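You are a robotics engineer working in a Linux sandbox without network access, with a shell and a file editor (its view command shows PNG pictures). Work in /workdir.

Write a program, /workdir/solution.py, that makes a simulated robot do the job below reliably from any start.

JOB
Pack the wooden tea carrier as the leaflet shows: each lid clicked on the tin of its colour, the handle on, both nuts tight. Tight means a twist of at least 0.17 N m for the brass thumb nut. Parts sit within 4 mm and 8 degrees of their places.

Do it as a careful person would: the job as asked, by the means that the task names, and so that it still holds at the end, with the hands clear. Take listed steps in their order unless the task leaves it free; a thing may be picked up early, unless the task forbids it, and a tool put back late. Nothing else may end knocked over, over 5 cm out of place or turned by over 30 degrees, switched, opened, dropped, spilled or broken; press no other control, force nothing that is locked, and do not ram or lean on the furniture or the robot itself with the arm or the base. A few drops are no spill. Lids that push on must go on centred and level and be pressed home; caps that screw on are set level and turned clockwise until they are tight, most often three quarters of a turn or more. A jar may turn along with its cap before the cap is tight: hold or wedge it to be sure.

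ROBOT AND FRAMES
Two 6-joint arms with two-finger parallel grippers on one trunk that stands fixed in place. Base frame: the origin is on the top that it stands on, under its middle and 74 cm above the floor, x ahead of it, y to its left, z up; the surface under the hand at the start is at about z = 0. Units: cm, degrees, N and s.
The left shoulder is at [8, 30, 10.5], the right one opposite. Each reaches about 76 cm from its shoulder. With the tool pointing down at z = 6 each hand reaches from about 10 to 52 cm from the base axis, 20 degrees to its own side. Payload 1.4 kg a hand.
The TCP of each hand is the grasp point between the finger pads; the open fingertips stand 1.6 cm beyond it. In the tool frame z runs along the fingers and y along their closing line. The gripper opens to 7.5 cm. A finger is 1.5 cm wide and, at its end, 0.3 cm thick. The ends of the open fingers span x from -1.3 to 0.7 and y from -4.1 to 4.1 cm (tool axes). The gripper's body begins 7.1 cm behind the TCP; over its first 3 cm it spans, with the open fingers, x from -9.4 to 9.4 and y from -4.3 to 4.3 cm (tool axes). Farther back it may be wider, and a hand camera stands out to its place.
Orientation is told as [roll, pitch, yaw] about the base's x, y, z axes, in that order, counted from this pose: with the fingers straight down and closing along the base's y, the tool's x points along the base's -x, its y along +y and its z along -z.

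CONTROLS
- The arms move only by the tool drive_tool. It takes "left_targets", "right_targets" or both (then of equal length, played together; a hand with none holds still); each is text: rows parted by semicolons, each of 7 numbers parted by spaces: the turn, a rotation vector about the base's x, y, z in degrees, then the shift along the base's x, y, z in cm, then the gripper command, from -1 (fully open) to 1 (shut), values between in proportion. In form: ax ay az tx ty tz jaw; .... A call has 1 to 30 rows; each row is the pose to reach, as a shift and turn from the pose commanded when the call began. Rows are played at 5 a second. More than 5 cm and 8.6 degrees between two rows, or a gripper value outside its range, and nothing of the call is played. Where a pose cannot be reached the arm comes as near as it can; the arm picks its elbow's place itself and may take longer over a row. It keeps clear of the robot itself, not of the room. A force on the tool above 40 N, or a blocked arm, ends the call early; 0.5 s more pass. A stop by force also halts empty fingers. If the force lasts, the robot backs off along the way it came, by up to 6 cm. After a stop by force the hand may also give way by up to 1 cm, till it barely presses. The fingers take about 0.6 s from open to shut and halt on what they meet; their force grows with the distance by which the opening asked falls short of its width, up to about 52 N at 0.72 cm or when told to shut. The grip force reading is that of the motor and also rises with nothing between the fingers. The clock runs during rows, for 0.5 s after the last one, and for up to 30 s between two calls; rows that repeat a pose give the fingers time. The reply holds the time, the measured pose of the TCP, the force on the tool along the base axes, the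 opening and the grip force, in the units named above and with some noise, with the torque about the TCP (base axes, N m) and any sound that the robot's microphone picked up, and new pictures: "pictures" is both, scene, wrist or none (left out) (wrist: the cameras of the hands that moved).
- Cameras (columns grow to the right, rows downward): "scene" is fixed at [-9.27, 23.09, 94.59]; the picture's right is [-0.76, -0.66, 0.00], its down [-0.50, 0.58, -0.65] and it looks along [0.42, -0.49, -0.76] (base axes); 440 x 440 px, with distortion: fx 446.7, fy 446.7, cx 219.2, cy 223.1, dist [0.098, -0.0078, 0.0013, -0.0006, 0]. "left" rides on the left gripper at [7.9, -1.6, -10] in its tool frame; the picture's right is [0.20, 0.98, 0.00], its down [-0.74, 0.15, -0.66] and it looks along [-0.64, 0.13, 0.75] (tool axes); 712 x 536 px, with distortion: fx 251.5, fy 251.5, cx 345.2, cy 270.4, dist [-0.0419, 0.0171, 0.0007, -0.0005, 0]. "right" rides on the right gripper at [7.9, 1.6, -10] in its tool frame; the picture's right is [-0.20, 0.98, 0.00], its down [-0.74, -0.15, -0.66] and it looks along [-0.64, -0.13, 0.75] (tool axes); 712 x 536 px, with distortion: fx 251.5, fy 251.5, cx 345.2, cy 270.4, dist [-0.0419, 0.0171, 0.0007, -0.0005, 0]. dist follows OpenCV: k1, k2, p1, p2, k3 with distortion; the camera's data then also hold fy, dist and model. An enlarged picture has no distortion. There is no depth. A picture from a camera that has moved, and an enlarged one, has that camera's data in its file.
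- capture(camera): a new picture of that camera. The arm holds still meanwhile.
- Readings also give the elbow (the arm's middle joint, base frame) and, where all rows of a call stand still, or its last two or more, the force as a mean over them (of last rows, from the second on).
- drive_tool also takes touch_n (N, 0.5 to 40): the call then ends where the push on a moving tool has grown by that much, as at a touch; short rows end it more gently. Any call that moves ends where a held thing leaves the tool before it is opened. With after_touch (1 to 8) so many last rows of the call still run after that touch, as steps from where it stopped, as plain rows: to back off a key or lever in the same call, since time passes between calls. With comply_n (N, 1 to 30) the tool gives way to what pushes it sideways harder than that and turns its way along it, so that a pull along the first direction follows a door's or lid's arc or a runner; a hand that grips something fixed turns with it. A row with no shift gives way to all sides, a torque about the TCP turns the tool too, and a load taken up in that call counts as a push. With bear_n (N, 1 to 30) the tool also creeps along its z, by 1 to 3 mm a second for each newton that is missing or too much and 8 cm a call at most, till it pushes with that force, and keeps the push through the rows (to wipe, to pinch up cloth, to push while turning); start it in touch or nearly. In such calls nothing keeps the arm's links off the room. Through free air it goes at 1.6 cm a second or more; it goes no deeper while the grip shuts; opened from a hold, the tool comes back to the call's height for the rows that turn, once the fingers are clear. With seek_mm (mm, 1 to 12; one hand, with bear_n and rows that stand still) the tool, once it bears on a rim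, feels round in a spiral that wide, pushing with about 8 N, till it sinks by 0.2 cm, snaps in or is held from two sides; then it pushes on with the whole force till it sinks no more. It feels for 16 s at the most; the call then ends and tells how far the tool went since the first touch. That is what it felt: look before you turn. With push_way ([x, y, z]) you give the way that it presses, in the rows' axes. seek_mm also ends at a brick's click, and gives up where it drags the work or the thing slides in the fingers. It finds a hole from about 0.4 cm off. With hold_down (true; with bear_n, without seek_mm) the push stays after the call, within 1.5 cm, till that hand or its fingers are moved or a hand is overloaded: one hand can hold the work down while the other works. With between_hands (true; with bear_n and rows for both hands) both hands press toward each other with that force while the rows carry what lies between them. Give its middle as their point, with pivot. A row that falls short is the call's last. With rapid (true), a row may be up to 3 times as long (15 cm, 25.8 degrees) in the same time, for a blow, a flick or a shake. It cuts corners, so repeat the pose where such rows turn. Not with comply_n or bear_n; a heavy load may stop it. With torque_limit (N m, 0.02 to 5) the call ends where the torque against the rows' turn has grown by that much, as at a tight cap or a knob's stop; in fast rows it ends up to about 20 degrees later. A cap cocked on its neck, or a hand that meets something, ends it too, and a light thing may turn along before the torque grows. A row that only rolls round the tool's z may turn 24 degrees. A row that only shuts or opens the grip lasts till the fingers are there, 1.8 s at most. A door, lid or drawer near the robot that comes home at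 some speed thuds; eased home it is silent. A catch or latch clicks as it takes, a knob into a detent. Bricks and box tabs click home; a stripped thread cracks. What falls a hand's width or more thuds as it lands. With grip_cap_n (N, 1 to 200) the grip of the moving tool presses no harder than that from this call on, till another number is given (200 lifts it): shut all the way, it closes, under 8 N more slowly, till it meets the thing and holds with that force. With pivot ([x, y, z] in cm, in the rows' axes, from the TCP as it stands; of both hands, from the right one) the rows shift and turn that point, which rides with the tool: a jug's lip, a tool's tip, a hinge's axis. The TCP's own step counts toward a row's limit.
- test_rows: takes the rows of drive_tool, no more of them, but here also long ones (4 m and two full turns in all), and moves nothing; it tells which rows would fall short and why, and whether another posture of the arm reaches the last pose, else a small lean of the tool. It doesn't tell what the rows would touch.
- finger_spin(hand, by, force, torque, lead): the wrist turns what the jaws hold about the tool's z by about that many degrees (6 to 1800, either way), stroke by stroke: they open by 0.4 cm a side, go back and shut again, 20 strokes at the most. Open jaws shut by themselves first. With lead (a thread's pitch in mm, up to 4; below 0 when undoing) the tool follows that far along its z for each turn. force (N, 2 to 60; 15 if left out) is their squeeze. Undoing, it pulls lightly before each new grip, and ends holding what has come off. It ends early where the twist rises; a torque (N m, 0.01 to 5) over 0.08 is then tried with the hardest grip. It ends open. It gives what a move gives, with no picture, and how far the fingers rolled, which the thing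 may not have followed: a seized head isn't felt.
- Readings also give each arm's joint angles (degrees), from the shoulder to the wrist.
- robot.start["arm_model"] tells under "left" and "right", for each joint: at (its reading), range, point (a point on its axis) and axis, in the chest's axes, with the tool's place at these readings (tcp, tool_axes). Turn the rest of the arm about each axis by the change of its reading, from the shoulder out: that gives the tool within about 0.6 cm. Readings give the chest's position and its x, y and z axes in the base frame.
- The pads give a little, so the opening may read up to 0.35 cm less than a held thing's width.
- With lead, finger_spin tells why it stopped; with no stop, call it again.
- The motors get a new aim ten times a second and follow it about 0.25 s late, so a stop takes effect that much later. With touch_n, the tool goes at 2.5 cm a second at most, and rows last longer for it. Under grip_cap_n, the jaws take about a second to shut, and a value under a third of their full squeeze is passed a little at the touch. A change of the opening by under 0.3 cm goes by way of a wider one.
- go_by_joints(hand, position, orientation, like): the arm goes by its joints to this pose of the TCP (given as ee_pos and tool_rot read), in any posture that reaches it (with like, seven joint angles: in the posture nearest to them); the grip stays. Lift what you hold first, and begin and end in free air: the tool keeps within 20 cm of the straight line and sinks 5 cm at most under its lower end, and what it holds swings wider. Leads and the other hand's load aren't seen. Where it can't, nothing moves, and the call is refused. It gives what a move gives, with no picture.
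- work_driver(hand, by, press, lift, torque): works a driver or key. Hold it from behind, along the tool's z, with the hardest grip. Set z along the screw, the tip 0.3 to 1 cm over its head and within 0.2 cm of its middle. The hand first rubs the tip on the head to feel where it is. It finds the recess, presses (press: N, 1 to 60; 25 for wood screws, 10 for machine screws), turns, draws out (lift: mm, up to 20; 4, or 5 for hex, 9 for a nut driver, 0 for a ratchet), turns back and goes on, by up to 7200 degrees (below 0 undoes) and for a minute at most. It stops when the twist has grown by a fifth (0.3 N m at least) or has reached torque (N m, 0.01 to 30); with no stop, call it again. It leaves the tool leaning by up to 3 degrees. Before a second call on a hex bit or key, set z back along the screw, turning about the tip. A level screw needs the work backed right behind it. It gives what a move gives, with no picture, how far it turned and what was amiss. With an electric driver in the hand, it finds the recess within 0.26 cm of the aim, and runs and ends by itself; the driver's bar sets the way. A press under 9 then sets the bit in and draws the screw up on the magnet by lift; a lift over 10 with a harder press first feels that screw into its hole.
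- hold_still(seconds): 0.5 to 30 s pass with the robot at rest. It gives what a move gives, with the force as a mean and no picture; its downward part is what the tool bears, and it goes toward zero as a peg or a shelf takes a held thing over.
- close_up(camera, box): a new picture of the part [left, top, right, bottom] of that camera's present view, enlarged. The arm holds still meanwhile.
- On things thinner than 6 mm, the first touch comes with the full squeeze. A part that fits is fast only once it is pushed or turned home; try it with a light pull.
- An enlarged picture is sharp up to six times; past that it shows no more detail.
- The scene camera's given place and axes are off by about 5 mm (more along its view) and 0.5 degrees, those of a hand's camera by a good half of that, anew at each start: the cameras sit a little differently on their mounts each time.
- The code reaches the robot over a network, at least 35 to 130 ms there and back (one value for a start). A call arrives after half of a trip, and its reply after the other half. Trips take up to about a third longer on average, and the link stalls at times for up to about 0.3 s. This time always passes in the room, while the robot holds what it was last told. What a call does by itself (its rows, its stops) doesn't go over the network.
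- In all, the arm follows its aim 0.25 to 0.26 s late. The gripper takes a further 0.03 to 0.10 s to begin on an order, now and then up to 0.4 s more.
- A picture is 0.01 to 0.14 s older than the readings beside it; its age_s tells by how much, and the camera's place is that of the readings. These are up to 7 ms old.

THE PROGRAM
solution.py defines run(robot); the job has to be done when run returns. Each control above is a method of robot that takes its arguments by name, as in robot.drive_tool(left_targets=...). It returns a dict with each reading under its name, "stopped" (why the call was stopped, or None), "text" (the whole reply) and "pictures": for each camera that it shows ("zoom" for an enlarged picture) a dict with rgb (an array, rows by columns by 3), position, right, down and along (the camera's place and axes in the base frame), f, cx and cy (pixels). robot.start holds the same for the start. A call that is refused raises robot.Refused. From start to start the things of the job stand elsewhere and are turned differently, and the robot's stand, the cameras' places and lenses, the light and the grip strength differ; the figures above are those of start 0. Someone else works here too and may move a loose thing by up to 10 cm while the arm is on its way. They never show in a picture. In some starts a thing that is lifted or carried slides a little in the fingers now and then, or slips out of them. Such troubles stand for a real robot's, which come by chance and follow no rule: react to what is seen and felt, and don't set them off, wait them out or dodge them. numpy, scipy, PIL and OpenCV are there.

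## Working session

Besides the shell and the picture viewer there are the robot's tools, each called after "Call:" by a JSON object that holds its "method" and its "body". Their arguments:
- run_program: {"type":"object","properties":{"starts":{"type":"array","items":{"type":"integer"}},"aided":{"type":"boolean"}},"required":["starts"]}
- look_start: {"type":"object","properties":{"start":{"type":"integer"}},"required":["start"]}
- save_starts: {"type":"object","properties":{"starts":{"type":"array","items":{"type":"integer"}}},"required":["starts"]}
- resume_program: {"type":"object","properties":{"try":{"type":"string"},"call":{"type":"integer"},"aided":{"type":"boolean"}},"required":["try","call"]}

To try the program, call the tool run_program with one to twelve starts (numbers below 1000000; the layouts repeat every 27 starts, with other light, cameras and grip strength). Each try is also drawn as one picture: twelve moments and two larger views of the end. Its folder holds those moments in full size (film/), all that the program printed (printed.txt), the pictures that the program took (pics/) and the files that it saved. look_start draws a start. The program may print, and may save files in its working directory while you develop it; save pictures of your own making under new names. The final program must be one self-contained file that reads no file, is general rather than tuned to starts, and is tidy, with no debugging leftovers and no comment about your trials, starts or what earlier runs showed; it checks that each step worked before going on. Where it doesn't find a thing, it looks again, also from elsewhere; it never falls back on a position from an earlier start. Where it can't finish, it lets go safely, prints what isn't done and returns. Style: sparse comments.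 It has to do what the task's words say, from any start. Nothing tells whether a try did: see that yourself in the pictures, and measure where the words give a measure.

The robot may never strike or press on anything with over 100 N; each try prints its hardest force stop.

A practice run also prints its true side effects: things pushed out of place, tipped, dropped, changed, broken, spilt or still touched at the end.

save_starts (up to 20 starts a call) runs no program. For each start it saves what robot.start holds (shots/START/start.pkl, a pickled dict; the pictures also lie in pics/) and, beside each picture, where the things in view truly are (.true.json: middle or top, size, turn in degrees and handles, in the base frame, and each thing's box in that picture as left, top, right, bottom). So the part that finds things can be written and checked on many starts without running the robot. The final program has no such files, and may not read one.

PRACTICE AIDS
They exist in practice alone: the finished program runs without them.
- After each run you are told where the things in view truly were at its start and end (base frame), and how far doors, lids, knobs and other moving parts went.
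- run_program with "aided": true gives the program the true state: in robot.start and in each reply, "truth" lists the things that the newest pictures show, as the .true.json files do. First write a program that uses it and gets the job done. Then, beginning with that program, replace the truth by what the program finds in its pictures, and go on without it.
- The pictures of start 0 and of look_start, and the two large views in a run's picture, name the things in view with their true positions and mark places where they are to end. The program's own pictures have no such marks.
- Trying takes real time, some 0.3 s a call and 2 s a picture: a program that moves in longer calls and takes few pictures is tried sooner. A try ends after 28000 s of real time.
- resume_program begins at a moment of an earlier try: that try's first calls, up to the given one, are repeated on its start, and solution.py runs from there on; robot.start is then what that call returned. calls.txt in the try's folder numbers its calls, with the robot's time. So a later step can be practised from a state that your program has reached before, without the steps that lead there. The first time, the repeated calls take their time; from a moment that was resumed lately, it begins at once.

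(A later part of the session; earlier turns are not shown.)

```bash
cd /workdir && cat src/c_shapes.py src/d_cal.py src/e_find.py
```

```text
# ---------------------------------------------------------------- the parts

class Round:
    """A turned part. Its outline runs from the foot up as (r, z, weight of a line seen there)."""

    def __init__(self, outline, sides=1.0, foot=1.0, shoulder=None):
        self.outline = np.array(outline, float)
        self.sides, self.foot = sides, foot
        self.radius, self.height = self.outline[:, 0].max(), self.outline[-1, 1]
        self.reach = np.hypot(self.radius, self.height)
        self.columns = [(self.radius, shoulder or self.height)]
        if shoulder:
            self.columns.append((self.outline[self.outline[:, 1] > shoulder, 0].max(), self.height))

    def radius_at(self, z):
        return np.interp(z, self.outline[:, 1], self.outline[:, 0])

    def hides(self, P, eye, margin):
        z = np.linspace(0, self.height, int(self.height / 0.25) + 2)
        ray = eye - P
        share = (z - P[:, 2:]) / np.where(abs(ray[:, 2:]) < 1e-6, 1e-6, ray[:, 2:])
        r = norm(P[:, None, :2] + share[..., None] * ray[:, None, :2])
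        return ((share > 0.004) & (share < 1) & (r < self.radius_at(z) + margin)).any(1)

    def edges(self, eye):
        r, z, line = self.outline.T
        normals = np.r_[[[0, -1]], unit(np.c_[np.diff(z), -np.diff(r)]), [[0, 1]]]
        u = ring(max(24, int(28 * self.radius)))
        parts = []
        for i in range(len(r)):
            P = r[i] * u + z[i] * Z
            below, above = (((n[0] * u + n[1] * Z) * (eye - P)).sum(1) > 0 for n in normals[i:i + 2])
            parts.append((P[below != above], np.cross(Z, u)[below != above], 0, self.foot if z[i] < 0.3 else 1.0))
            if line[i]:
                parts.append((P[below & above], np.cross(Z, u)[below & above], 0, line[i]))
        for i, (out, up) in enumerate(normals[1:-1]):
            cosine = (r[i] - up / max(out, 1e-6) * (eye[2] - z[i])) / max(norm(eye[:2]), 1e-6)
            n = int(np.hypot(r[i + 1] - r[i], z[i + 1] - z[i]) / 0.25)
            if abs(cosine) < 1 and n:
                for side in (-1, 1):
                    d = turn(2, heading(eye) + side * np.degrees(np.arccos(cosine))) @ X
                    a, b = r[i] * d + z[i] * Z, r[i + 1] * d + z[i + 1] * Z
                    parts.append((a + (np.arange(n)[:, None] + 0.5) / n * (b - a), unit(b - a), 0, self.sides))
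        edges = edge_set(parts)
        seen = ~self.hides(edges[0], eye, -0.04)
        return tuple(e[seen] for e in edges)

    def distance(self, P):
        r, z = np.hypot(P[..., 0], P[..., 1]), P[..., 2]
        return np.min([corner_gap(r - radius, np.maximum(-z, z - top)) for radius, top in self.columns], 0)

    def skin(self):
        return np.concatenate([radius * ring(20) + z * Z for radius, top in self.columns
                               for z in np.linspace(0, top, int(top / 1.2) + 2)] + [self.radius / 2 * ring(6)])


def corner_gap(a, b):
    return np.hypot(np.maximum(a, 0), np.maximum(b, 0)) + np.minimum(np.maximum(a, b), 0)


def line_points(a, b, spacing=0.35):
    n = max(2, int(norm(b - a) / spacing))
    return a + (np.arange(n)[:, None] + 0.5) / n * (b - a)


class Board:
    """A rectangular board with round pockets (x, y, r); shade is 1 if it is darker than all around it, else 0."""

    def __init__(self, length, width, height, pockets, floor, shade):
        self.half, self.height = np.array([length / 2, width / 2]), height
        self.pockets, self.floor, self.shade = np.array(pockets), floor, shade
        self.radius = self.reach = norm(self.half)

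    def hides(self, P, eye, margin):
        out = np.zeros(len(P), bool)
        for z in (0, self.height / 2, self.height):
            share = (z - P[:, 2:]) / (eye[2] - P[:, 2:])
            out |= (share[:, 0] > 0.004) & (abs(P[:, :2] + share * (eye - P)[:, :2]) < self.half + margin).all(1)
        return out

    def edges(self, eye):
        parts, top = [], self.height * Z
        corners = np.c_[np.array([[1, 1], [-1, 1], [-1, -1], [1, -1]]) * self.half, np.zeros(4)]
        for a, b in zip(corners, np.roll(corners, -1, 0)):
            along = unit(b - a)
            facing = (eye - a) @ np.cross(along, Z) / eye[2]
            if facing < 0:
                parts.append((line_points(a, b) + top, along, self.shade, 1.0))
            elif facing > 0.2:
                parts += [(line_points(a, b) + top, along, -self.shade, 0.3),
                          (line_points(a, b), along, self.shade, 0.1 if self.shade else 0.6)]
        for x, y, r in self.pockets:
            u = ring(int(20 * r) + 16)
            rim, tangent = [x, y, self.height] + r * u, np.cross(Z, u)
            ray = rim - eye
            facing = (ray * u).sum(1) / -ray[:, 2]
            seen = (facing > 0.2) | (self.floor == 0)
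            parts.append((rim[seen], tangent[seen], 1, 1.0))
            foot = rim - (self.height - self.floor) * Z
            through = foot + (eye - foot) * (self.height - self.floor) / (eye[2] - self.floor)
            seen = (facing > 0.25) & (norm(through[:, :2] - [x, y]) < r - 0.3)
            parts.append((foot[seen], tangent[seen], -1, 0.5))
        return edge_set(parts)

    def distance(self, P):
        flat = corner_gap(abs(P[..., 0]) - self.half[0], abs(P[..., 1]) - self.half[1])
        return corner_gap(flat, np.maximum(-P[..., 2], P[..., 2] - self.height))

    def skin(self):
        return box_points((*-self.half, 0), (*self.half, self.height), 0.8)


PITCH, ROW, POST_X, DECK, POCKET_FLOOR, THREAD = 6.2, 4.1, 9.3, 2.5, 0.72, 0.1
SEATS = {"infuser": [(-PITCH / 2, 0)], "glass": [(i * PITCH, j * ROW) for i in (-2, -1, 0) for j in (-1, 1)],
         "handle": [(0, 0)], "nut": [(-POST_X, 0), (POST_X, 0)]}
TIN_SEATS = {"red": (PITCH, -ROW), "green": (2 * PITCH, -ROW), "blue": (PITCH, ROW), "yellow": (2 * PITCH, ROW)}
CARRIER = Board(31.6, 14.8, DECK, [(*s, 2.036) for s in SEATS["glass"]] + [(*s, 2.435) for s in TIN_SEATS.values()]
                + [(*SEATS["infuser"][0], 1.341)], POCKET_FLOOR, shade=1)
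POST = Round([(0.61, DECK, 0), (0.61, 10.75, 0.5), (0.29, 10.76, 0), (0.29, 12.75, 0), (0.19, 12.85, 0.3)],
             foot=0, shoulder=10.75)
GLASS = Round([(1.75, 0, 0), (1.89, 0.25, 0), (1.935, 1.6, 0), (1.71, 4.1, 0), (2.0, 5.8, 0), (2.26, 7.03, 1),
               (2.35, 7.63, 1)], sides=0.6, foot=0.6)
TIN = Round([(2.35, 0, 0), (2.35, 5.0, 1), (2.25, 5.01, 0), (2.24, 5.55, 0), (2.17, 5.7, 0.6)])
LID = Round([(2.6, 0, 0), (2.6, 1.04, 0.3), (2.5, 1.19, 0.3)])
INFUSER = Round([(1.26, 0, 0), (1.26, 5.52, 0.6), (0.98, 5.8, 0), (0.69, 5.81, 1), (0.69, 7.62, 0), (0.55, 7.78, 0)],
                shoulder=5.8)
NUT = Round([(1.23, 0, 0), (1.22, 1.05, 0.4), (1.04, 1.31, 0.6)])
BAR = Board(21.6, 2.4, 1.3, [(-POST_X, 0, 0.38), (POST_X, 0, 0.38)], 0, shade=0)
# ---------------------------------------------------------------- calibration

TABLE = (np.array([-14.0, -94.0]), np.array([74.0, 22.0]))


class Calibration:
    """Kalman filter over the arm's errors and the carrier's place, fed with views of the carrier."""

    def __init__(self, place=(0.0, 0.0, 0.0)):
        self.state = np.r_[NO_ERRORS, place]
        self.cov = spread(*ERROR_SPREAD, 2, 2, 6)

    @property
    def errors(self):
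        return self.state[:-3]

    @property
    def carrier(self):
        return carrier_pose(self.state[-3:])

    def moved(self, place):
        """A copy for a carrier that now stands at about this place."""
        other = Calibration(place)
        other.state[:-3], other.cov = self.errors, self.cov.copy()
        other.loosen(0.7, 2.5)
        return other

    def loosen(self, shift, spin):
        self.cov[-3:, -3:] += spread(shift, shift, spin)

    def sensitivity(self, view, state):
        """How the carrier would appear in the view for this state, and how that changes with state and joint play."""
        def appears(s, play=0.0):
            return view.camera @ inverse(view.camera_at(s[:-3], play)) @ carrier_pose(s[-3:])

        T = appears(state)
        J = np.array([difference(appears(state + d), T) for d in 0.01 * np.eye(len(state))]).T * 100
        K = np.array([difference(appears(state, d), T) for d in np.diag(JOINT_PLAY)]).T
        return T, J, K @ K.T + spread(.02, .02, .02, .03, .03, .03)

    def match(self, view, blockers=(), seeds=1):
        view.place(self.errors)
        T, J, noise = self.sensitivity(view, self.state)
        cov = J @ self.cov @ J.T + noise
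        reach = np.clip(3 * np.sqrt(np.trace(cov[:3, :3])), 0.5, 1.5)
        starts = [np.zeros(6)] + list(np.random.default_rng(0).multivariate_normal(np.zeros(6), cov, seeds - 1))
        return max((Fit([view], Frame(), T, 4 * cov, reach, blockers, nudged(T, s)) for s in starts),
                   key=lambda fit: fit.support)

    def learn(self, view, fit):
        state = self.state
        for _ in range(3):
            T, J, noise = self.sensitivity(view, state)
            noise = noise + fit.cov
            gain = self.cov @ J.T @ np.linalg.inv(J @ self.cov @ J.T + noise)
            state = self.state + gain @ (difference(fit.pose, T) + J @ (state - self.state))
        keep = np.eye(len(state)) - gain @ J
        self.state, self.cov = state, keep @ self.cov @ keep.T + gain @ noise @ gain.T


def carrier_pose(place):
    return pose([place[0], place[1], 0], turn(2, place[2]))


def posts(carrier):
    return [(POST, carrier @ pose([x, 0, 0])) for x in (-POST_X, POST_X)]


class Frame:
    """The carrier's tray and posts as one shape to fit."""

    def edges(self, eye):
        tray = CARRIER.edges(eye)
        seen = ~hidden(tray[0], eye, posts(pose()))
        sets = [[column[seen] for column in tray]]
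        for _, T in posts(pose()):
            P, *rest = POST.edges(eye - T[:3, 3])
            sets.append([P + T[:3, 3], *rest])
        return tuple(np.concatenate(column) for column in zip(*sets))


def guess_board(views, board, is_wood, others=()):
    """The place (x, y, yaw up to a half turn) where a wooden rectangle fits the views best."""
    grid = Grid(*TABLE, 0.5)
    total, seen = 0, 0
    for view in views:
        image, valid = view.plane(grid, board.height)
        wood = is_wood(*np.moveaxis((image + 3) / view.table_colour(), -1, 0))
        total, seen = total + valid * np.where(wood, 1.0, -1.0), seen + valid
    evidence = total / np.maximum(seen, 1)
    for shape, T in others:
        evidence[shape.distance(apply(inverse(T), grid.points + Z)) < 0.5] = -1
    offsets, best = grid.offsets(norm(board.half) + 2), (-np.inf,)
    for yaw in range(0, 180, 3):
        gap = (abs(offsets @ turn(2, yaw)[:2, :2]) - board.half).max(-1)
        score = convolve(evidence, np.where(gap < 0, 1.0, -0.5 * (gap < 2)))
        best = max(best, (score.max(), *grid.points.reshape(-1, 3)[score.argmax(), :2], yaw))
    return np.array(best[1:], float)


def dark_wood(r, g, b):
    return (g < 0.55) & (r > 1.02 * g) & (r < 2.2 * g) & (b > 0.55 * g)


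def light_wood(r, g, b):
    return (r > 1.12 * g) & (r < 1.6 * g) & (b > 0.55 * g) & (b < 0.92 * g)


def calibrate(views):
    """Finds the carrier in the views and learns the arm's errors from it; None if it isn't there."""
    place = guess_board(views, CARRIER, dark_wood)
    outline = apply(carrier_pose(place), [(x, y, DECK) for x, y, _ in CARRIER.pockets])
    views = sorted(views, key=lambda v: -v.shows(outline).sum() + norm(v.eye - outline.mean(0)) / 20)
    tries = []
    for first in views[:3]:
        for flip in (0, 180):
            cal = Calibration(place + [0, 0, flip])
            fit = cal.match(first, seeds=6)
            tries.append((fit.support, fit.count, cal, first, fit))
        support, count, cal, view, fit = max(tries, key=lambda t: t[0])
        if support > 0.8 and count > 150:
            break
    if support < 0.65:
        return None
    cal.learn(view.place(cal.errors), fit)
    for _ in range(2):
        for other in [v for v in views if v is not view]:
            fit = cal.match(other, seeds=2)
            if fit.support > 0.65 and fit.count > 80:
                cal.learn(other, fit)
                views.remove(other)
    return cal


# ---------------------------------------------------------------- finding things

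HUES = {"red": 29, "yellow": 79, "green": 157, "blue": -117}


class Kind:
    """How one kind of part is recognised and held."""

    def __init__(self, name, shape, circle, wall, top, height, pad, force, level, rim, leans=True):
        self.name, self.shape = name, shape
        self.circle, self.wall, self.top = circle, wall, top
        self.height, self.pad, self.force, self.leans = height, np.array(pad), force, leans
        self.level, self.rim = level, rim - level
        self.width = 2 * (shape.radius if circle else shape.half[1])
        self.yaws = np.arange(0, 360, 7.5 if circle else 180)


KINDS = {kind.name: kind for kind in (
    Kind("infuser", INFUSER, (0.69, 7.3), (6.6, 7.1), 0.5, 5.1, (-0.1, 0, 0), 20, POCKET_FLOOR, DECK),
    Kind("glass", GLASS, (2.3, 7.5), (7.35,), 0, 7.0, (-0.1, 0, 0), 20, POCKET_FLOOR, DECK),
    Kind("tin", TIN, (2.2, 5.6), (0.8, 1.3, 4.2, 4.6), 0, 4.7, (-0.1, 0, 0), 40, POCKET_FLOOR, DECK),
    Kind("lid", LID, (2.55, 1.0), (0.6,), 2.4, 0.6, (0.05, 0, 1.15), 30, 5.8, 6.42),
    Kind("handle", BAR, None, (), 0, 0.7, (0, 0, 1.1), 45, 10.82, 12.9, leans=False),
    Kind("nut", NUT, (1.17, 1.0), (0.4, 0.8), 1.0, 0.75, (0, 0, 1.1), 45, 12.14, 12.9, leans=False))}


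def ring_peaks(views, grid, radius, z):
    """Places where the views agree on a level circle of this size and height, the best first."""
    field = np.zeros((3,) + grid.size[::-1], np.float32)
    for view in views:
        image, valid = view.plane(grid, z)
        xx, yy, xy = gradients(image)
        distance = cv2.resize(np.float32(norm(grid.knots + z * Z - view.eye)), grid.size)
        weight = cv2.erode(valid, None) * np.minimum(1, 28 / distance) ** 3 * max(view.eye[2] - z, 1) / distance
        edge = weight / (xx + yy + 0.03 ** 2)
        field += np.stack([weight, edge * (xx - yy), edge * 2 * xy])
    offsets = grid.offsets(radius + 0.6)
    band, angle = np.exp(-0.5 * ((norm(offsets) - radius) / 0.15) ** 2), 2 * np.radians(heading(offsets))
    seen, a, b = (convolve(f, k * band / band.sum()) for f, k in zip(field, (1, np.cos(angle), np.sin(angle))))
    score = (a + b) / (seen + 0.15)
    peak = (score >= cv2.dilate(score, np.ones((9, 9)))) & (score > 0.15)
    return grid.points[peak][np.argsort(-score[peak])]


def gradients(image):
    level = 8 * (cv2.transform(image, np.full((1, 3), 1 / 3)) + 25)
    gx, gy = cv2.Sobel(image, cv2.CV_32F, 1, 0), cv2.Sobel(image, cv2.CV_32F, 0, 1)
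    return [cv2.transform(a * b, np.ones((1, 3))) / level ** 2 for a, b in ((gx, gx), (gy, gy), (gx, gy))]


def tints(view, kind, T):
    """Log colours on a round part's wall and top, against the table's."""
    u, shape = ring(24), kind.shape
    eye = apply(inverse(T), view.eye)
    P = [shape.radius_at(z) * u + z * Z for z in kind.wall]
    P = [p[(unit(eye - p) * u).sum(1) > 0.2] for p in P]
    P = apply(T, np.concatenate(P + [share * kind.top * u + shape.height * Z for share in (0.4, 0.8) if kind.top]))
    if len(P) == 0:
        return np.zeros((0, 3))
    return np.log((view.sample(view.smooth, view.project(P)) + 3) / view.table_colour())[view.shows(P)]


def chroma(logs):
    return np.stack([logs[..., 0] - logs[..., 1], (logs[..., 0] + logs[..., 1]) / 2 - logs[..., 2]], -1)


def colour_name(logs, kind):
    if len(logs) < 6:
        return None
    if kind.name == "infuser":
        return "black" if np.percentile(logs.mean(1), 35) < -0.7 else None
    c = chroma(logs)
    c = np.median(c[norm(c) >= np.median(norm(c))], 0)
    return min(HUES, key=lambda name: abs(wrap(heading(c) - HUES[name]))) if norm(c) > 0.17 else None


def standing(shift, spin=0.01):
    return spread(shift, shift, 0.1, 0.3, 0.3, spin)


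def share_seen(view, shape, T, blockers):
    skin = apply(T, shape.skin()[::3])
    return np.mean(view.shows(skin) & ~hidden(skin, view.eye, blockers))


def examine(views, kind, T, shift=0.3, blockers=()):
    """Fits a part near T in the views that show it best: support, pose and colour."""
    shares = [share_seen(view, kind.shape, T, blockers) for view in views]
    order = sorted(range(len(views)), key=lambda i: -shares[i] ** 3 / norm(views[i].eye - T[:3, 3]))
    views = [views[i] for i in order[:3] if shares[i] > 0.4]
    if not views:
        return 0.0, T, None
    cov = standing(shift, 0.01 if kind.circle else 3)
    fits = [Fit([view], kind.shape, T, cov, 0.2 + shift, blockers) for view in views]
    support = np.array([fit.support for fit in fits])
    weight = support ** 6 / np.array([norm(view.eye - T[:3, 3]) for view in views]) ** 2 + 1e-12
    twist = weight @ np.array([difference(fit.pose, T) for fit in fits]) / weight.sum()
    logs = [tints(view, kind, fit.pose) for view, fit in zip(views, fits) if kind.circle]
    return (np.sort(support)[-2:].mean(), nudged(T, twist * [1, 1, 0, 0, 0, 1]),
            colour_name(np.concatenate(logs), kind) if logs else None)


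def point_cloud(views):
    """Points triangulated from features that two views share."""
    rays, looks, points = [], [], [np.zeros((0, 3))]
    for view in views:
        grey = cv2.cvtColor(view.rgb, cv2.COLOR_RGB2GRAY)
        keys, look = cv2.SIFT_create(1200, contrastThreshold=0.02).detectAndCompute(grey, np.uint8(view.hand_mask() < 0.5))
        K = np.array([[view.f, 0, view.centre[0]], [0, view.f, view.centre[1]], [0, 0, 1]])
        xy = cv2.undistortPoints(np.float32([key.pt for key in keys])[:, None] - 0.25, K, np.float64(view.dist))[:, 0]
        rays.append(unit(np.c_[xy, np.ones(len(xy))] @ view.camera[:3, :3].T))
        looks.append(unit(np.sqrt(look)))
    for i, j in itertools.combinations(range(len(views)), 2):
        base = views[j].eye - views[i].eye
        like = np.where(abs(unit(np.cross(base, rays[i])) @ rays[j].T) < 0.012, looks[i] @ looks[j].T, 0)
        partner = like.argmax(1)
        good = (like.max(1) > 0.88) & (like.argmax(0)[partner] == np.arange(len(like)))
        a, b = rays[i][good], rays[j][partner[good]]
        cosine = (a * b).sum(1)
        depth = (a @ base - cosine * (b @ base)) / (1 - cosine ** 2 + 1e-9)
        points.append((views[i].eye + depth[:, None] * a)[(depth > 20) & (depth < 80) & (cosine < 0.992)])
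    return np.concatenate(points)


class Wall:
    reach = np.inf

    def __init__(self, point, normal):
        self.point, self.normal = np.array(point, float), np.array(normal, float)

    def distance(self, P):
        return (P - self.point) @ self.normal

    def hides(self, P, eye, margin):
        return np.zeros(len(P), bool)


class Leaflets(Wall):
    """The plane in which the leaflets lean. Beside them the table is free as far back as their tops."""

    def __init__(self, point, normal, marks):
        super().__init__(point, normal)
        self.across = unit(np.cross(Z, normal))
        self.foot = Wall(point + point[2] / normal[:2].dot(normal[:2]) * normal[2] * normal * [1, 1, 0], unit(normal * [1, 1, 0]))
        self.depth = 27 * normal[2]
        seen = np.sort(marks @ self.across)
        seen = seen[(abs(seen - seen[:, None]) < 2).sum(1) > 2]
        seen = np.r_[seen[0] - 20, seen, seen[-1] + 20]
        self.openings = [(a + 2.2, b - 2.2) for a, b in zip(seen, seen[1:]) if b - a > 15]

    def distance(self, P):
        beside = np.max([np.minimum(P @ self.across - a, b - P @ self.across) for a, b in self.openings], 0)
        return np.minimum(corner_gap(super().distance(P), beside), self.foot.distance(P) + self.depth)


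def find_leaflets(views):
    """The leaflets that lean at the back of the table, or None."""
    P = point_cloud(views)
    P = P[(P[:, 2] > 3) & (norm(P[:, :2] - ARM_AXIS[:2]) > 35)]
    if len(P) < 40:
        return None
    a, b, c = P[np.random.default_rng(0).integers(len(P), size=(3, 600))]
    normals = unit(np.cross(b - a, c - a))
    near = (abs(P @ normals.T - (a * normals).sum(1)) < 0.6) & (abs(normals[:, 2]) < 0.7) & (norm(normals) > 0.5)
    inside = near[:, near.sum(0).argmax()]
    for _ in range(3):
        middle = P[inside].mean(0)
        normal = np.linalg.svd(P[inside] - middle, full_matrices=False)[2][2]
        inside = abs((P - middle) @ normal) < 0.7
    normal *= np.sign((ARM_AXIS - middle) @ normal)
    marks = P[(abs((P - middle) @ normal) < 1.5) & (P[:, 2] > 9)]
    return Leaflets(middle + 0.3 * normal, normal, marks) if inside.sum() >= 40 and len(marks) >= 20 else None


class Clutter:
    """Whatever lies on the table besides the known things: places where no view shows bare table."""
    reach, height = np.inf, 3.0

    def __init__(self, views, known):
        self.grid = grid = Grid(*TABLE, 0.4)
        bare = np.zeros(grid.size[::-1], bool)
        for view in views:
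            image, valid = view.plane(grid, 0)
            logs = np.log((image + 3) / view.table_colour())
            xx, yy, _ = gradients(image)
            plain = (valid > 0) & (xx + yy < 0.045 ** 2) & (norm(chroma(logs)) < 0.13) & (logs[..., 1] > -0.9)
            plain &= norm(grid.points - view.eye) < 2.6 * view.eye[2]
            bare |= cv2.morphologyEx(np.uint8(plain), cv2.MORPH_OPEN, np.ones((6, 6))) > 0
        for shape, T in known:
            if np.isfinite(shape.reach):
                bare |= shape.distance(apply(inverse(T), grid.points + shape.height / 2 * Z)) < 2.2
        taken = cv2.morphologyEx(np.uint8(~bare), cv2.MORPH_OPEN, np.ones((5, 5)))
        self.gap = cv2.distanceTransform(1 - taken, cv2.DIST_L2, 5) * grid.cell

    def distance(self, P):
        index = np.clip(((P[..., :2] - self.grid.low) / self.grid.cell).round().astype(int), 0, np.array(self.grid.size) - 1)
        return corner_gap(self.gap[index[..., 1], index[..., 0]], P[..., 2] - self.height)

    def hides(self, P, eye, margin):
        return np.zeros(len(P), bool)
```

```bash
cd /workdir && cat src/f_plan.py src/g_scene.py src/h_arm.py
```

```text
# ---------------------------------------------------------------- planning

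HOVER, CRUISE_FLOOR, TIP_GAP, MOST_EASE = 16.5, 9.3, 0.22, 4.0
RISES = ((0, 0), (-0.4, 3), (0.4, 3), (-0.9, 3), (0.9, 3), (-1.0, 7), (1.0, 7), (-1.6, 2.5))  # outward slope, from what height
FIXTURES = [(Round([(5.6, 0, 0), (5.6, 7, 0), (4.5, 7.1, 0), (4.5, 95, 0)], shoulder=7), pose()),
            (Wall((0, 22, 0), -Y), pose())]


def gaps_to(P, obstacles, far=3.0):
    """The least distance of each row of points from the obstacles, up to far."""
    P = np.float32(P)
    best = np.full(len(P), far)
    low, high = P.min(1), P.max(1)
    for shape, T in obstacles:
        if np.isfinite(shape.reach):
            middle = apply(T, shape.height / 2 * Z)
            span = norm(T[:3, :2]) * shape.radius + abs(T[:3, 2]) * shape.height / 2 + far
            rows = ((low < middle + span) & (high > middle - span)).all(1)
            if rows.any():
                Q = P[rows][:, (P[rows, :, 2] < middle[2] + span[2]).any(0)]
                local = (Q - np.float32(T[:3, 3])) @ np.float32(T[:3, :3])
                best[rows] = np.minimum(best[rows], shape.distance(local).min(1))
        else:
            best = np.minimum(best, shape.distance(P[:, ::2]).min(1))
    return best


def own_gap(tool, skin):
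    """About how far the hand is from where the controller stops it, short of the arm's base and its plate."""
    x, y, z = np.moveaxis(np.float32(apply(tool, skin) - ARM_AXIS), -1, 0)
    dome = np.sqrt(x * x + y * y + np.maximum(z, 0) ** 2) - np.where(skin[:, 0] > 1, 6.0, 6.9)
    plate = corner_gap(corner_gap(abs(x) - 3.2, abs(y) - 9.2), z + 6.5) - 2
    return np.minimum(dome, plate).min(1)


class Planner:
    """Plans for one state of the hand: its opening, the skin of what it holds and what is in its way."""

    def __init__(self, scene, arm, without, width, load=np.zeros((0, 3))):
        self.errors, self.obstacles, self.clutter = scene.cal.errors, scene.obstacles(without), scene.clutter
        self.arm, self.width, self.skin, self.load = arm, width, hand_skin(width), load

    def solve(self, T):
        q = joints_for(T, self.errors)
        return q, (joint_room(q) > JOINT_MARGIN) & (norm((forward(q, self.errors) - T)[..., :3, 3]) < 0.03)

    def clearance(self, q, slack=0.0):
        """The least gap of arm, hand and load in each posture; the load's counts as wider by slack."""
        tool = forward(q, self.errors)
        gaps = [gaps_to(apply(tool, self.skin), self.obstacles), own_gap(tool, self.skin[::2]) + 0.3,
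                apply(tool, BODY_SKIN[-80:])[..., 2].min(1),
                gaps_to(link_points(q, tool), self.obstacles, LINK_RADIUS + 3) - LINK_RADIUS]
        if len(self.load) and np.isfinite(slack).all():
            gaps.append(gaps_to(apply(tool, self.load), self.obstacles) + slack)
        return np.min(gaps, 0)

    def leaned(self, T, pivot):
        """The joints for these poses, each leaned outward about its pivot as little as the wrist needs."""
        lean = np.arange(0, 46, 1.0)
        hub = T[:, :3, 3] - T[:, :3, :3] @ TOOL - ARM_AXIS
        facing = turn(2, heading(hub))[:, None]
        R = facing @ turn(1, -lean) @ np.swapaxes(facing, -1, -2)
        arm = (R @ (T[:, :3, 3] - pivot)[:, None, :, None])[..., 0]
        q, ok = self.solve(pose(pivot[:, None] + arm, R @ T[:, None, :3, :3]))
        first = ok.argmax(1)
        return q[np.arange(len(T)), first], ok.any(1), lean[first]

    def rise(self, T, depth=0.0):
        """A path from T, depth deep in a seat, up to the cruising height, as straight as may be, and its cost."""
        height = max(HOVER - T[2, 3], 0.01)
        lift = np.linspace(0, height, int(height / 0.8) + 2)
        out = unit((T[:3, 3] - ARM_AXIS) * [1, 1, 0])
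        side, best = np.cross(Z, out), (None, np.inf)
        drifts = [(slope * out, straight) for slope, straight in RISES] + [(slope * side, depth + 0.5) for slope in (-0.5, 0.5)]
        for drift, straight in drifts:
            poses = shifted(np.repeat(T[None], len(lift), 0), lift[:, None] * Z + np.maximum(lift - straight, 0)[:, None] * drift)
            q, ok, lean = self.leaned(poses, poses[:, :3, 3])
            if ok.all():
                gaps = self.clearance(q, np.maximum(1.3 + depth - lift, 0))
                wanted = np.minimum(gaps[0] + 0.15 * lift, 1.3)
                cost = 8 * np.maximum(wanted - gaps, 0).max() + lean.max() / 18 + norm(drift) / 2
                best = min(best, (q, cost if gaps.min() > min(gaps[0] - 0.1, 0.1) else np.inf), key=lambda option: option[1])
                if best[1] < 0.5:
                    break
        return best

    def cross(self, a, b):
        """A path between two raised postures that stays above all low things, and its clearance."""
        t = np.linspace(0, 1, int(norm((b - a) * [1, 1, 1, 0.5, 0.5, 0.3]) / 2.5) + 8)[:, None]
        bump = np.sin(np.pi / 2 * np.minimum(1, 4 * np.minimum(t, 1 - t)))
        best = (np.inf,)
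        for back, up in sorted(itertools.product((0, 5, 11, -6, -13), (0, 5, 10, 17)), key=lambda o: abs(o[0]) + o[1]):
            if (abs(back) + up) / 25 > best[0]:
                break
            q = a + t * (b - a) + bump * np.array([0, -back, -up, back + up, 0, 0])
            q = np.clip(q, np.minimum(JOINT_LOW, np.minimum(a, b)), np.maximum(JOINT_HIGH - JOINT_MARGIN, np.maximum(a, b)))
            lowest = apply(forward(q, self.errors), np.r_[self.skin[::4], self.load])[..., 2].min(1)
            gaps = np.minimum(self.clearance(q), lowest - min(CRUISE_FLOOR, lowest[0], lowest[-1]) + 2)
            wanted = np.minimum(np.minimum(gaps[0] + 10 * t, gaps[-1] + 10 * (1 - t))[:, 0], 2.0)
            best = min(best, (4 * np.maximum(wanted - gaps, 0).max() + (abs(back) + up) / 25, q, gaps.min()), key=lambda option: option[0])
        return best[1:]

    def rate(self, T, depth, roll):
        """Costs of working at the poses T, which must be reached straight from above."""
        q, ok = self.solve(eased(T, self.errors)[0])
        raised, lean = eased(shifted(T, (depth + 0.4) * Z), self.errors)
        above, high = self.solve(raised)
        ok &= high & (abs(q[:, 5]) < roll) & (lean < MOST_EASE)
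        gaps, free = np.full(len(T), -9.0), np.zeros(len(T))
        if ok.any():
            gaps[ok] = self.clearance(q[ok], np.inf)
            free[ok] = gaps_to(apply(T[ok], self.skin[::2]), self.clutter, 1.0)
        spare = np.minimum(joint_room(q), joint_room(above))
        cost = (5 * np.maximum(1.1 - gaps, 0) ** 2 + 0.2 * (3 - gaps) + 0.8 * (1 - free)
                + 0.2 * np.maximum(2.5 - spare, 0) + (q[:, 5] / 160) ** 2 + lean)
        return np.where(gaps > 0.1, cost, np.inf)

    def allowed(self, path):
        """Close to the arm's own base, the controller has the last word."""
        return own_gap(forward(path), self.skin[::2]).min() > 2.5 or self.arm.reaches(path[::-1], self.width)

    def choose(self, T, depth, roll=113):
        """The best of these working poses: its cost, the pose and the path up from it."""
        cost, best = self.rate(T, depth, roll), (np.inf, None, None)
        for i in np.argsort(cost)[:6]:
            if cost[i] >= best[0]:
                break
            path, penalty = self.rise(T[i], depth)
            if path is None or not self.allowed(path):
                continue
            best = min(best, (cost[i] + penalty, T[i], path), key=lambda option: option[0])
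            if penalty < 1.2:
                break
        return best


def grip_for(kind, lean, along=-2.8):
    """The tool's pose in the frame of a part that it holds; the fingertips stay above the part's foot."""
    R = hand_pose(np.zeros(3), 0, lean)[:3, :3]
    tips = ((FINGER_SKIN - kind.pad) @ R[2]).min()
    return pose([0 if kind.circle else along, 0, max(kind.height, TIP_GAP - tips)] - R @ kind.pad, R)


def spun(T, yaws):
    return T @ pose(R=turn(2, np.array(yaws, float)))


# ---------------------------------------------------------------- what is where

class Thing:
    def __init__(self, kind, colour):
        self.kind, self.shape, self.colour = KINDS[kind], KINDS[kind].shape, colour
        self.name = f"{colour} {kind}" if kind in ("tin", "lid") else kind
        self.place, self.seat, self.last, self.done, self.mishaps = None, None, None, False, 0

    def lose(self, near):
        self.place, self.seat, self.last = None, None, np.array(near)


class Scene:
    """The things of the job. A loose one has a place on the table, a packed one a seat in the carrier's frame."""

    def __init__(self):
        self.cal = Calibration()
        self.things = [Thing(kind, colour) for kind, colours in (
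            ("tin", TIN_SEATS), ("lid", TIN_SEATS), ("glass", ["yellow"] * len(SEATS["glass"])),
            ("infuser", ["black"]), ("handle", [None]), ("nut", ["yellow"] * 2)) for colour in colours]
        self.walls, self.clutter = [], []

    def of(self, kind):
        return [thing for thing in self.things if thing.kind.name == kind]

    def pose_of(self, thing):
        return thing.place if thing.seat is None else self.cal.carrier @ thing.seat

    def parts(self, without=()):
        return [(t.shape, self.pose_of(t)) for t in self.things if t not in without and self.pose_of(t) is not None]

    def solids(self, without=()):
        return self.parts(without) + posts(self.cal.carrier)

    def obstacles(self, without=()):
        return self.solids(without) + [(CARRIER, self.cal.carrier)] + FIXTURES + self.walls

    def blockers(self, without=()):
        return [(shape, T) for shape, T in self.solids(without) if shape is not GLASS] + [(CARRIER, self.cal.carrier)]

    def free_seats(self, thing):
        seats = [pose((*spot, thing.kind.level)) for spot in SEATS.get(thing.kind.name) or [TIN_SEATS[thing.colour]]]
        taken = [other.seat[:2, 3] for other in self.of(thing.kind.name) if other.seat is not None and other is not thing]
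        return [seat for seat in seats if all(norm(seat[:2, 3] - spot) > 1 for spot in taken)]

    def loose(self):
        return [thing for thing in self.things if thing.seat is None and thing.place is not None]

    def missing(self):
        return [thing for thing in self.things if self.pose_of(thing) is None]

    def search(self, views, wanted, area=TABLE):
        """Gives places to those of the wanted things that stand in the views."""
        grid = Grid(*area, 0.2)
        for kind in dict.fromkeys(thing.kind for thing in wanted):
            things = [thing for thing in wanted if thing.kind is kind]
            solids = self.solids() + [(CARRIER, self.cal.carrier)] + FIXTURES + self.walls[:1]
            if kind.circle:
                P = ring_peaks(views, grid, *kind.circle)
                P = P[gaps_to(P[:, None] + 0.6 * Z, solids) > 0.7 * min(kind.shape.radius, 2)] if len(P) else P
                starts = [pose(p) for p in P[:2 * len(things) + 4]]
            else:
                starts = [carrier_pose(guess_board(views, BAR, light_wood, solids))]
            finds = [examine(views, kind, T, 0.3 if kind.circle else 0.6, self.blockers()) for T in starts]
            for support, T, colour in sorted(finds, key=lambda find: -find[0]):
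                note("   cand", kind.name, T[:2, 3], round(support, 2), colour)  #DBG
                thing = next((t for t in things if t.place is None and t.colour == colour), None)
                if thing and support > 0.6 and gaps_to(T[None, None, :3, 3] + 0.6 * Z, self.solids())[0] > 0.7:
                    thing.place = T
                    for wall, _ in self.walls[1:2]:
                        wall.point[1] = min(wall.point[1], T[1, 3] - 7)

    def bound(self, views):
        """Takes the room as free only a little beyond the things, and notes what else lies on the table."""
        right = min(T[1, 3] for _, T in self.solids())
        self.walls[1:] = [(Wall((0, right - 9.5, 0), Y), pose())]
        self.clutter = [(Clutter(views, self.solids() + [(CARRIER, self.cal.carrier)]), pose())]


# ---------------------------------------------------------------- moving

class Mishap(Exception):
    """A step went wrong and may be tried again."""


def jaw_for(width):
    return 1 - 2 * min(width / FULL_OPENING, 1)


def rows_for(poses, origin, jaw):
    steps = [difference(T, origin) for T in poses]
    return ";".join(" ".join(f"{x:.3f}" for x in (*step[3:], *step[:3], jaw)) for step in steps)


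class Arm:
    def __init__(self, robot, scene):
        self.robot, self.scene = robot, scene
        model = robot.start["arm_model"]["right"]
        tool = pose(np.add(model["tcp"], robot.start["chest position"]), np.transpose(model["tool_axes"]))
        self.mount = inverse(tool) @ camera_pose(robot.start["pictures"]["right"])
        self.jaw, self.snapped = -1.0, False
        self.take(robot.start)

    def take(self, reply):
        R = Rotation.from_euler("xyz", reply["right_tool_rot"], degrees=True).as_matrix()
        self.read = pose(reply["right_ee_pos"], R @ DOWN)
        self.q = nominal_joints(self.read)
        self.width, self.stopped = reply["right_grip_width"], reply.get("stopped")
        self.force, self.torque = np.array(reply["right_force"]), np.array(reply["right_wrist_torque"])
        self.snapped |= "snap" in reply.get("text", "")
        self.reply = reply  #DBG

    @property
    def tool(self):
        return forward(self.q, self.scene.cal.errors)

    def joints(self, T):
        errors = self.scene.cal.errors
        return np.clip(joints_for(eased(T, errors)[0], errors), JOINT_LOW, JOINT_HIGH)

    def drive(self, poses, **options):
        """Plays poses of the readings' frame; each is sent as a step from where the tool is read to be."""
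        origin = self.read
        for part in np.array_split(poses, (len(poses) + 29) // 30):
            self.take(self.robot.drive_tool(right_targets=rows_for(part, origin, self.jaw), **options))
            if self.stopped:
                break
            origin = part[-1]

    def reaches(self, path, width):
        """Whether the controller would let the hand down along this path, with a little to spare."""
        poses = forward(np.r_[np.linspace(self.q, path[0], 5)[1:], path[::-4][::-1]])
        poses = shifted(poses, 0.3 * unit(ARM_AXIS - poses[:, :3, 3]))
        return "body" not in self.robot.test_rows(right_targets=rows_for(poses, self.read, jaw_for(width)))["text"]

    def follow(self, *legs, rest=1, **options):
        """Moves through legs of (joint path, cm a row), easing into and out of each."""
        poses, q = [], self.q
        for path, step in legs:
            path = np.vstack([q, path])
            knots = np.arange(len(path))
            fine = np.linspace(0, knots[-1], 8 * len(path) + 30)
            Q = np.array([np.interp(fine, knots, column) for column in path.T]).T
            T = forward(Q)
            turns = norm(rotvec(T[1:, :3, :3] @ np.swapaxes(T[:-1, :3, :3], 1, 2)))
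            along = np.r_[0, np.cumsum(np.maximum(norm(np.diff(T[:, :3, 3], axis=0)), turns / 2.1) + 1e-9)]
            count = int(1.3 * along[-1] / step) + 1
            pace = np.minimum(1, np.minimum(np.arange(count) + 1, count - np.arange(count)) / 2.5)
            while along[-1] * pace.max() / pace.sum() > step:
                pace = np.insert(pace, len(pace) // 2, pace.max())
            marks = along[-1] * np.cumsum(pace) / pace.sum()
            poses += list(forward(np.array([np.interp(marks, along, column) for column in Q.T]).T))
            q = path[-1]
        self.drive(poses + poses[-1:] * rest, **options)

    def line(self, T):
        """The joint path of a straight move to T."""
        now = self.tool
        gap = difference(T, now)
        return self.joints(np.array([nudged(now, gap * s) for s in np.linspace(0, 1, int(norm(gap[:3])) + 2)[1:]]))

    def swing(self, centre, angle, roll=103):
        """The joint path that turns the tool about the upright through centre, as far as the wrist rolls."""
        angles = np.linspace(0, angle, int(abs(angle) / 4) + 2)[1:]
        q = self.joints(shifted(turned_about(self.tool, centre, turn(2, angles)), THREAD * angles[:, None] / 360 * Z))
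        return q[np.logical_and.accumulate(-np.sign(angle) * q[:, 5] < roll)]

    def step(self, shift, pace=1.0):
        self.follow((self.line(shifted(self.tool, shift)), pace), rest=0)

    def settle(self, T, points, tolerance):
        """Nudges the tool to T until the points that ride with it are in place; the joints stick and slip."""
        goal = forward(self.joints(T), self.scene.cal.errors)
        T = shifted(goal, (apply(T, points) - apply(goal, points)).mean(0))
        for _ in range(7):
            gaps = apply(T, points) - apply(self.tool, points)
            gap = gaps.mean(0)
            note("      settle", gap, round(norm(difference(T, self.tool)[3:]), 1))  #DBG
            if norm(difference(T, self.tool)[3:]) > 0.7 or norm((gaps - gap)[:, :2]).max() > tolerance:
                self.follow((self.line(T), 1.0), rest=0)
            elif norm(gap[:2]) > tolerance or abs(gap[2]) > 0.1:
                self.step(gap)
            else:
                break
            if self.stopped or norm(self.force) > 12:
                break

    def open(self, width):
        self.jaw = jaw_for(width)
        self.drive([self.read])

    def shut(self, force):
        self.jaw = 1.0
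        self.drive([self.read], grip_cap_n=force)

    def look(self):
        picture = self.robot.capture(camera="right")["pictures"]["right"]
        return View(picture, self.mount, self.width).place(self.scene.cal.errors)
```

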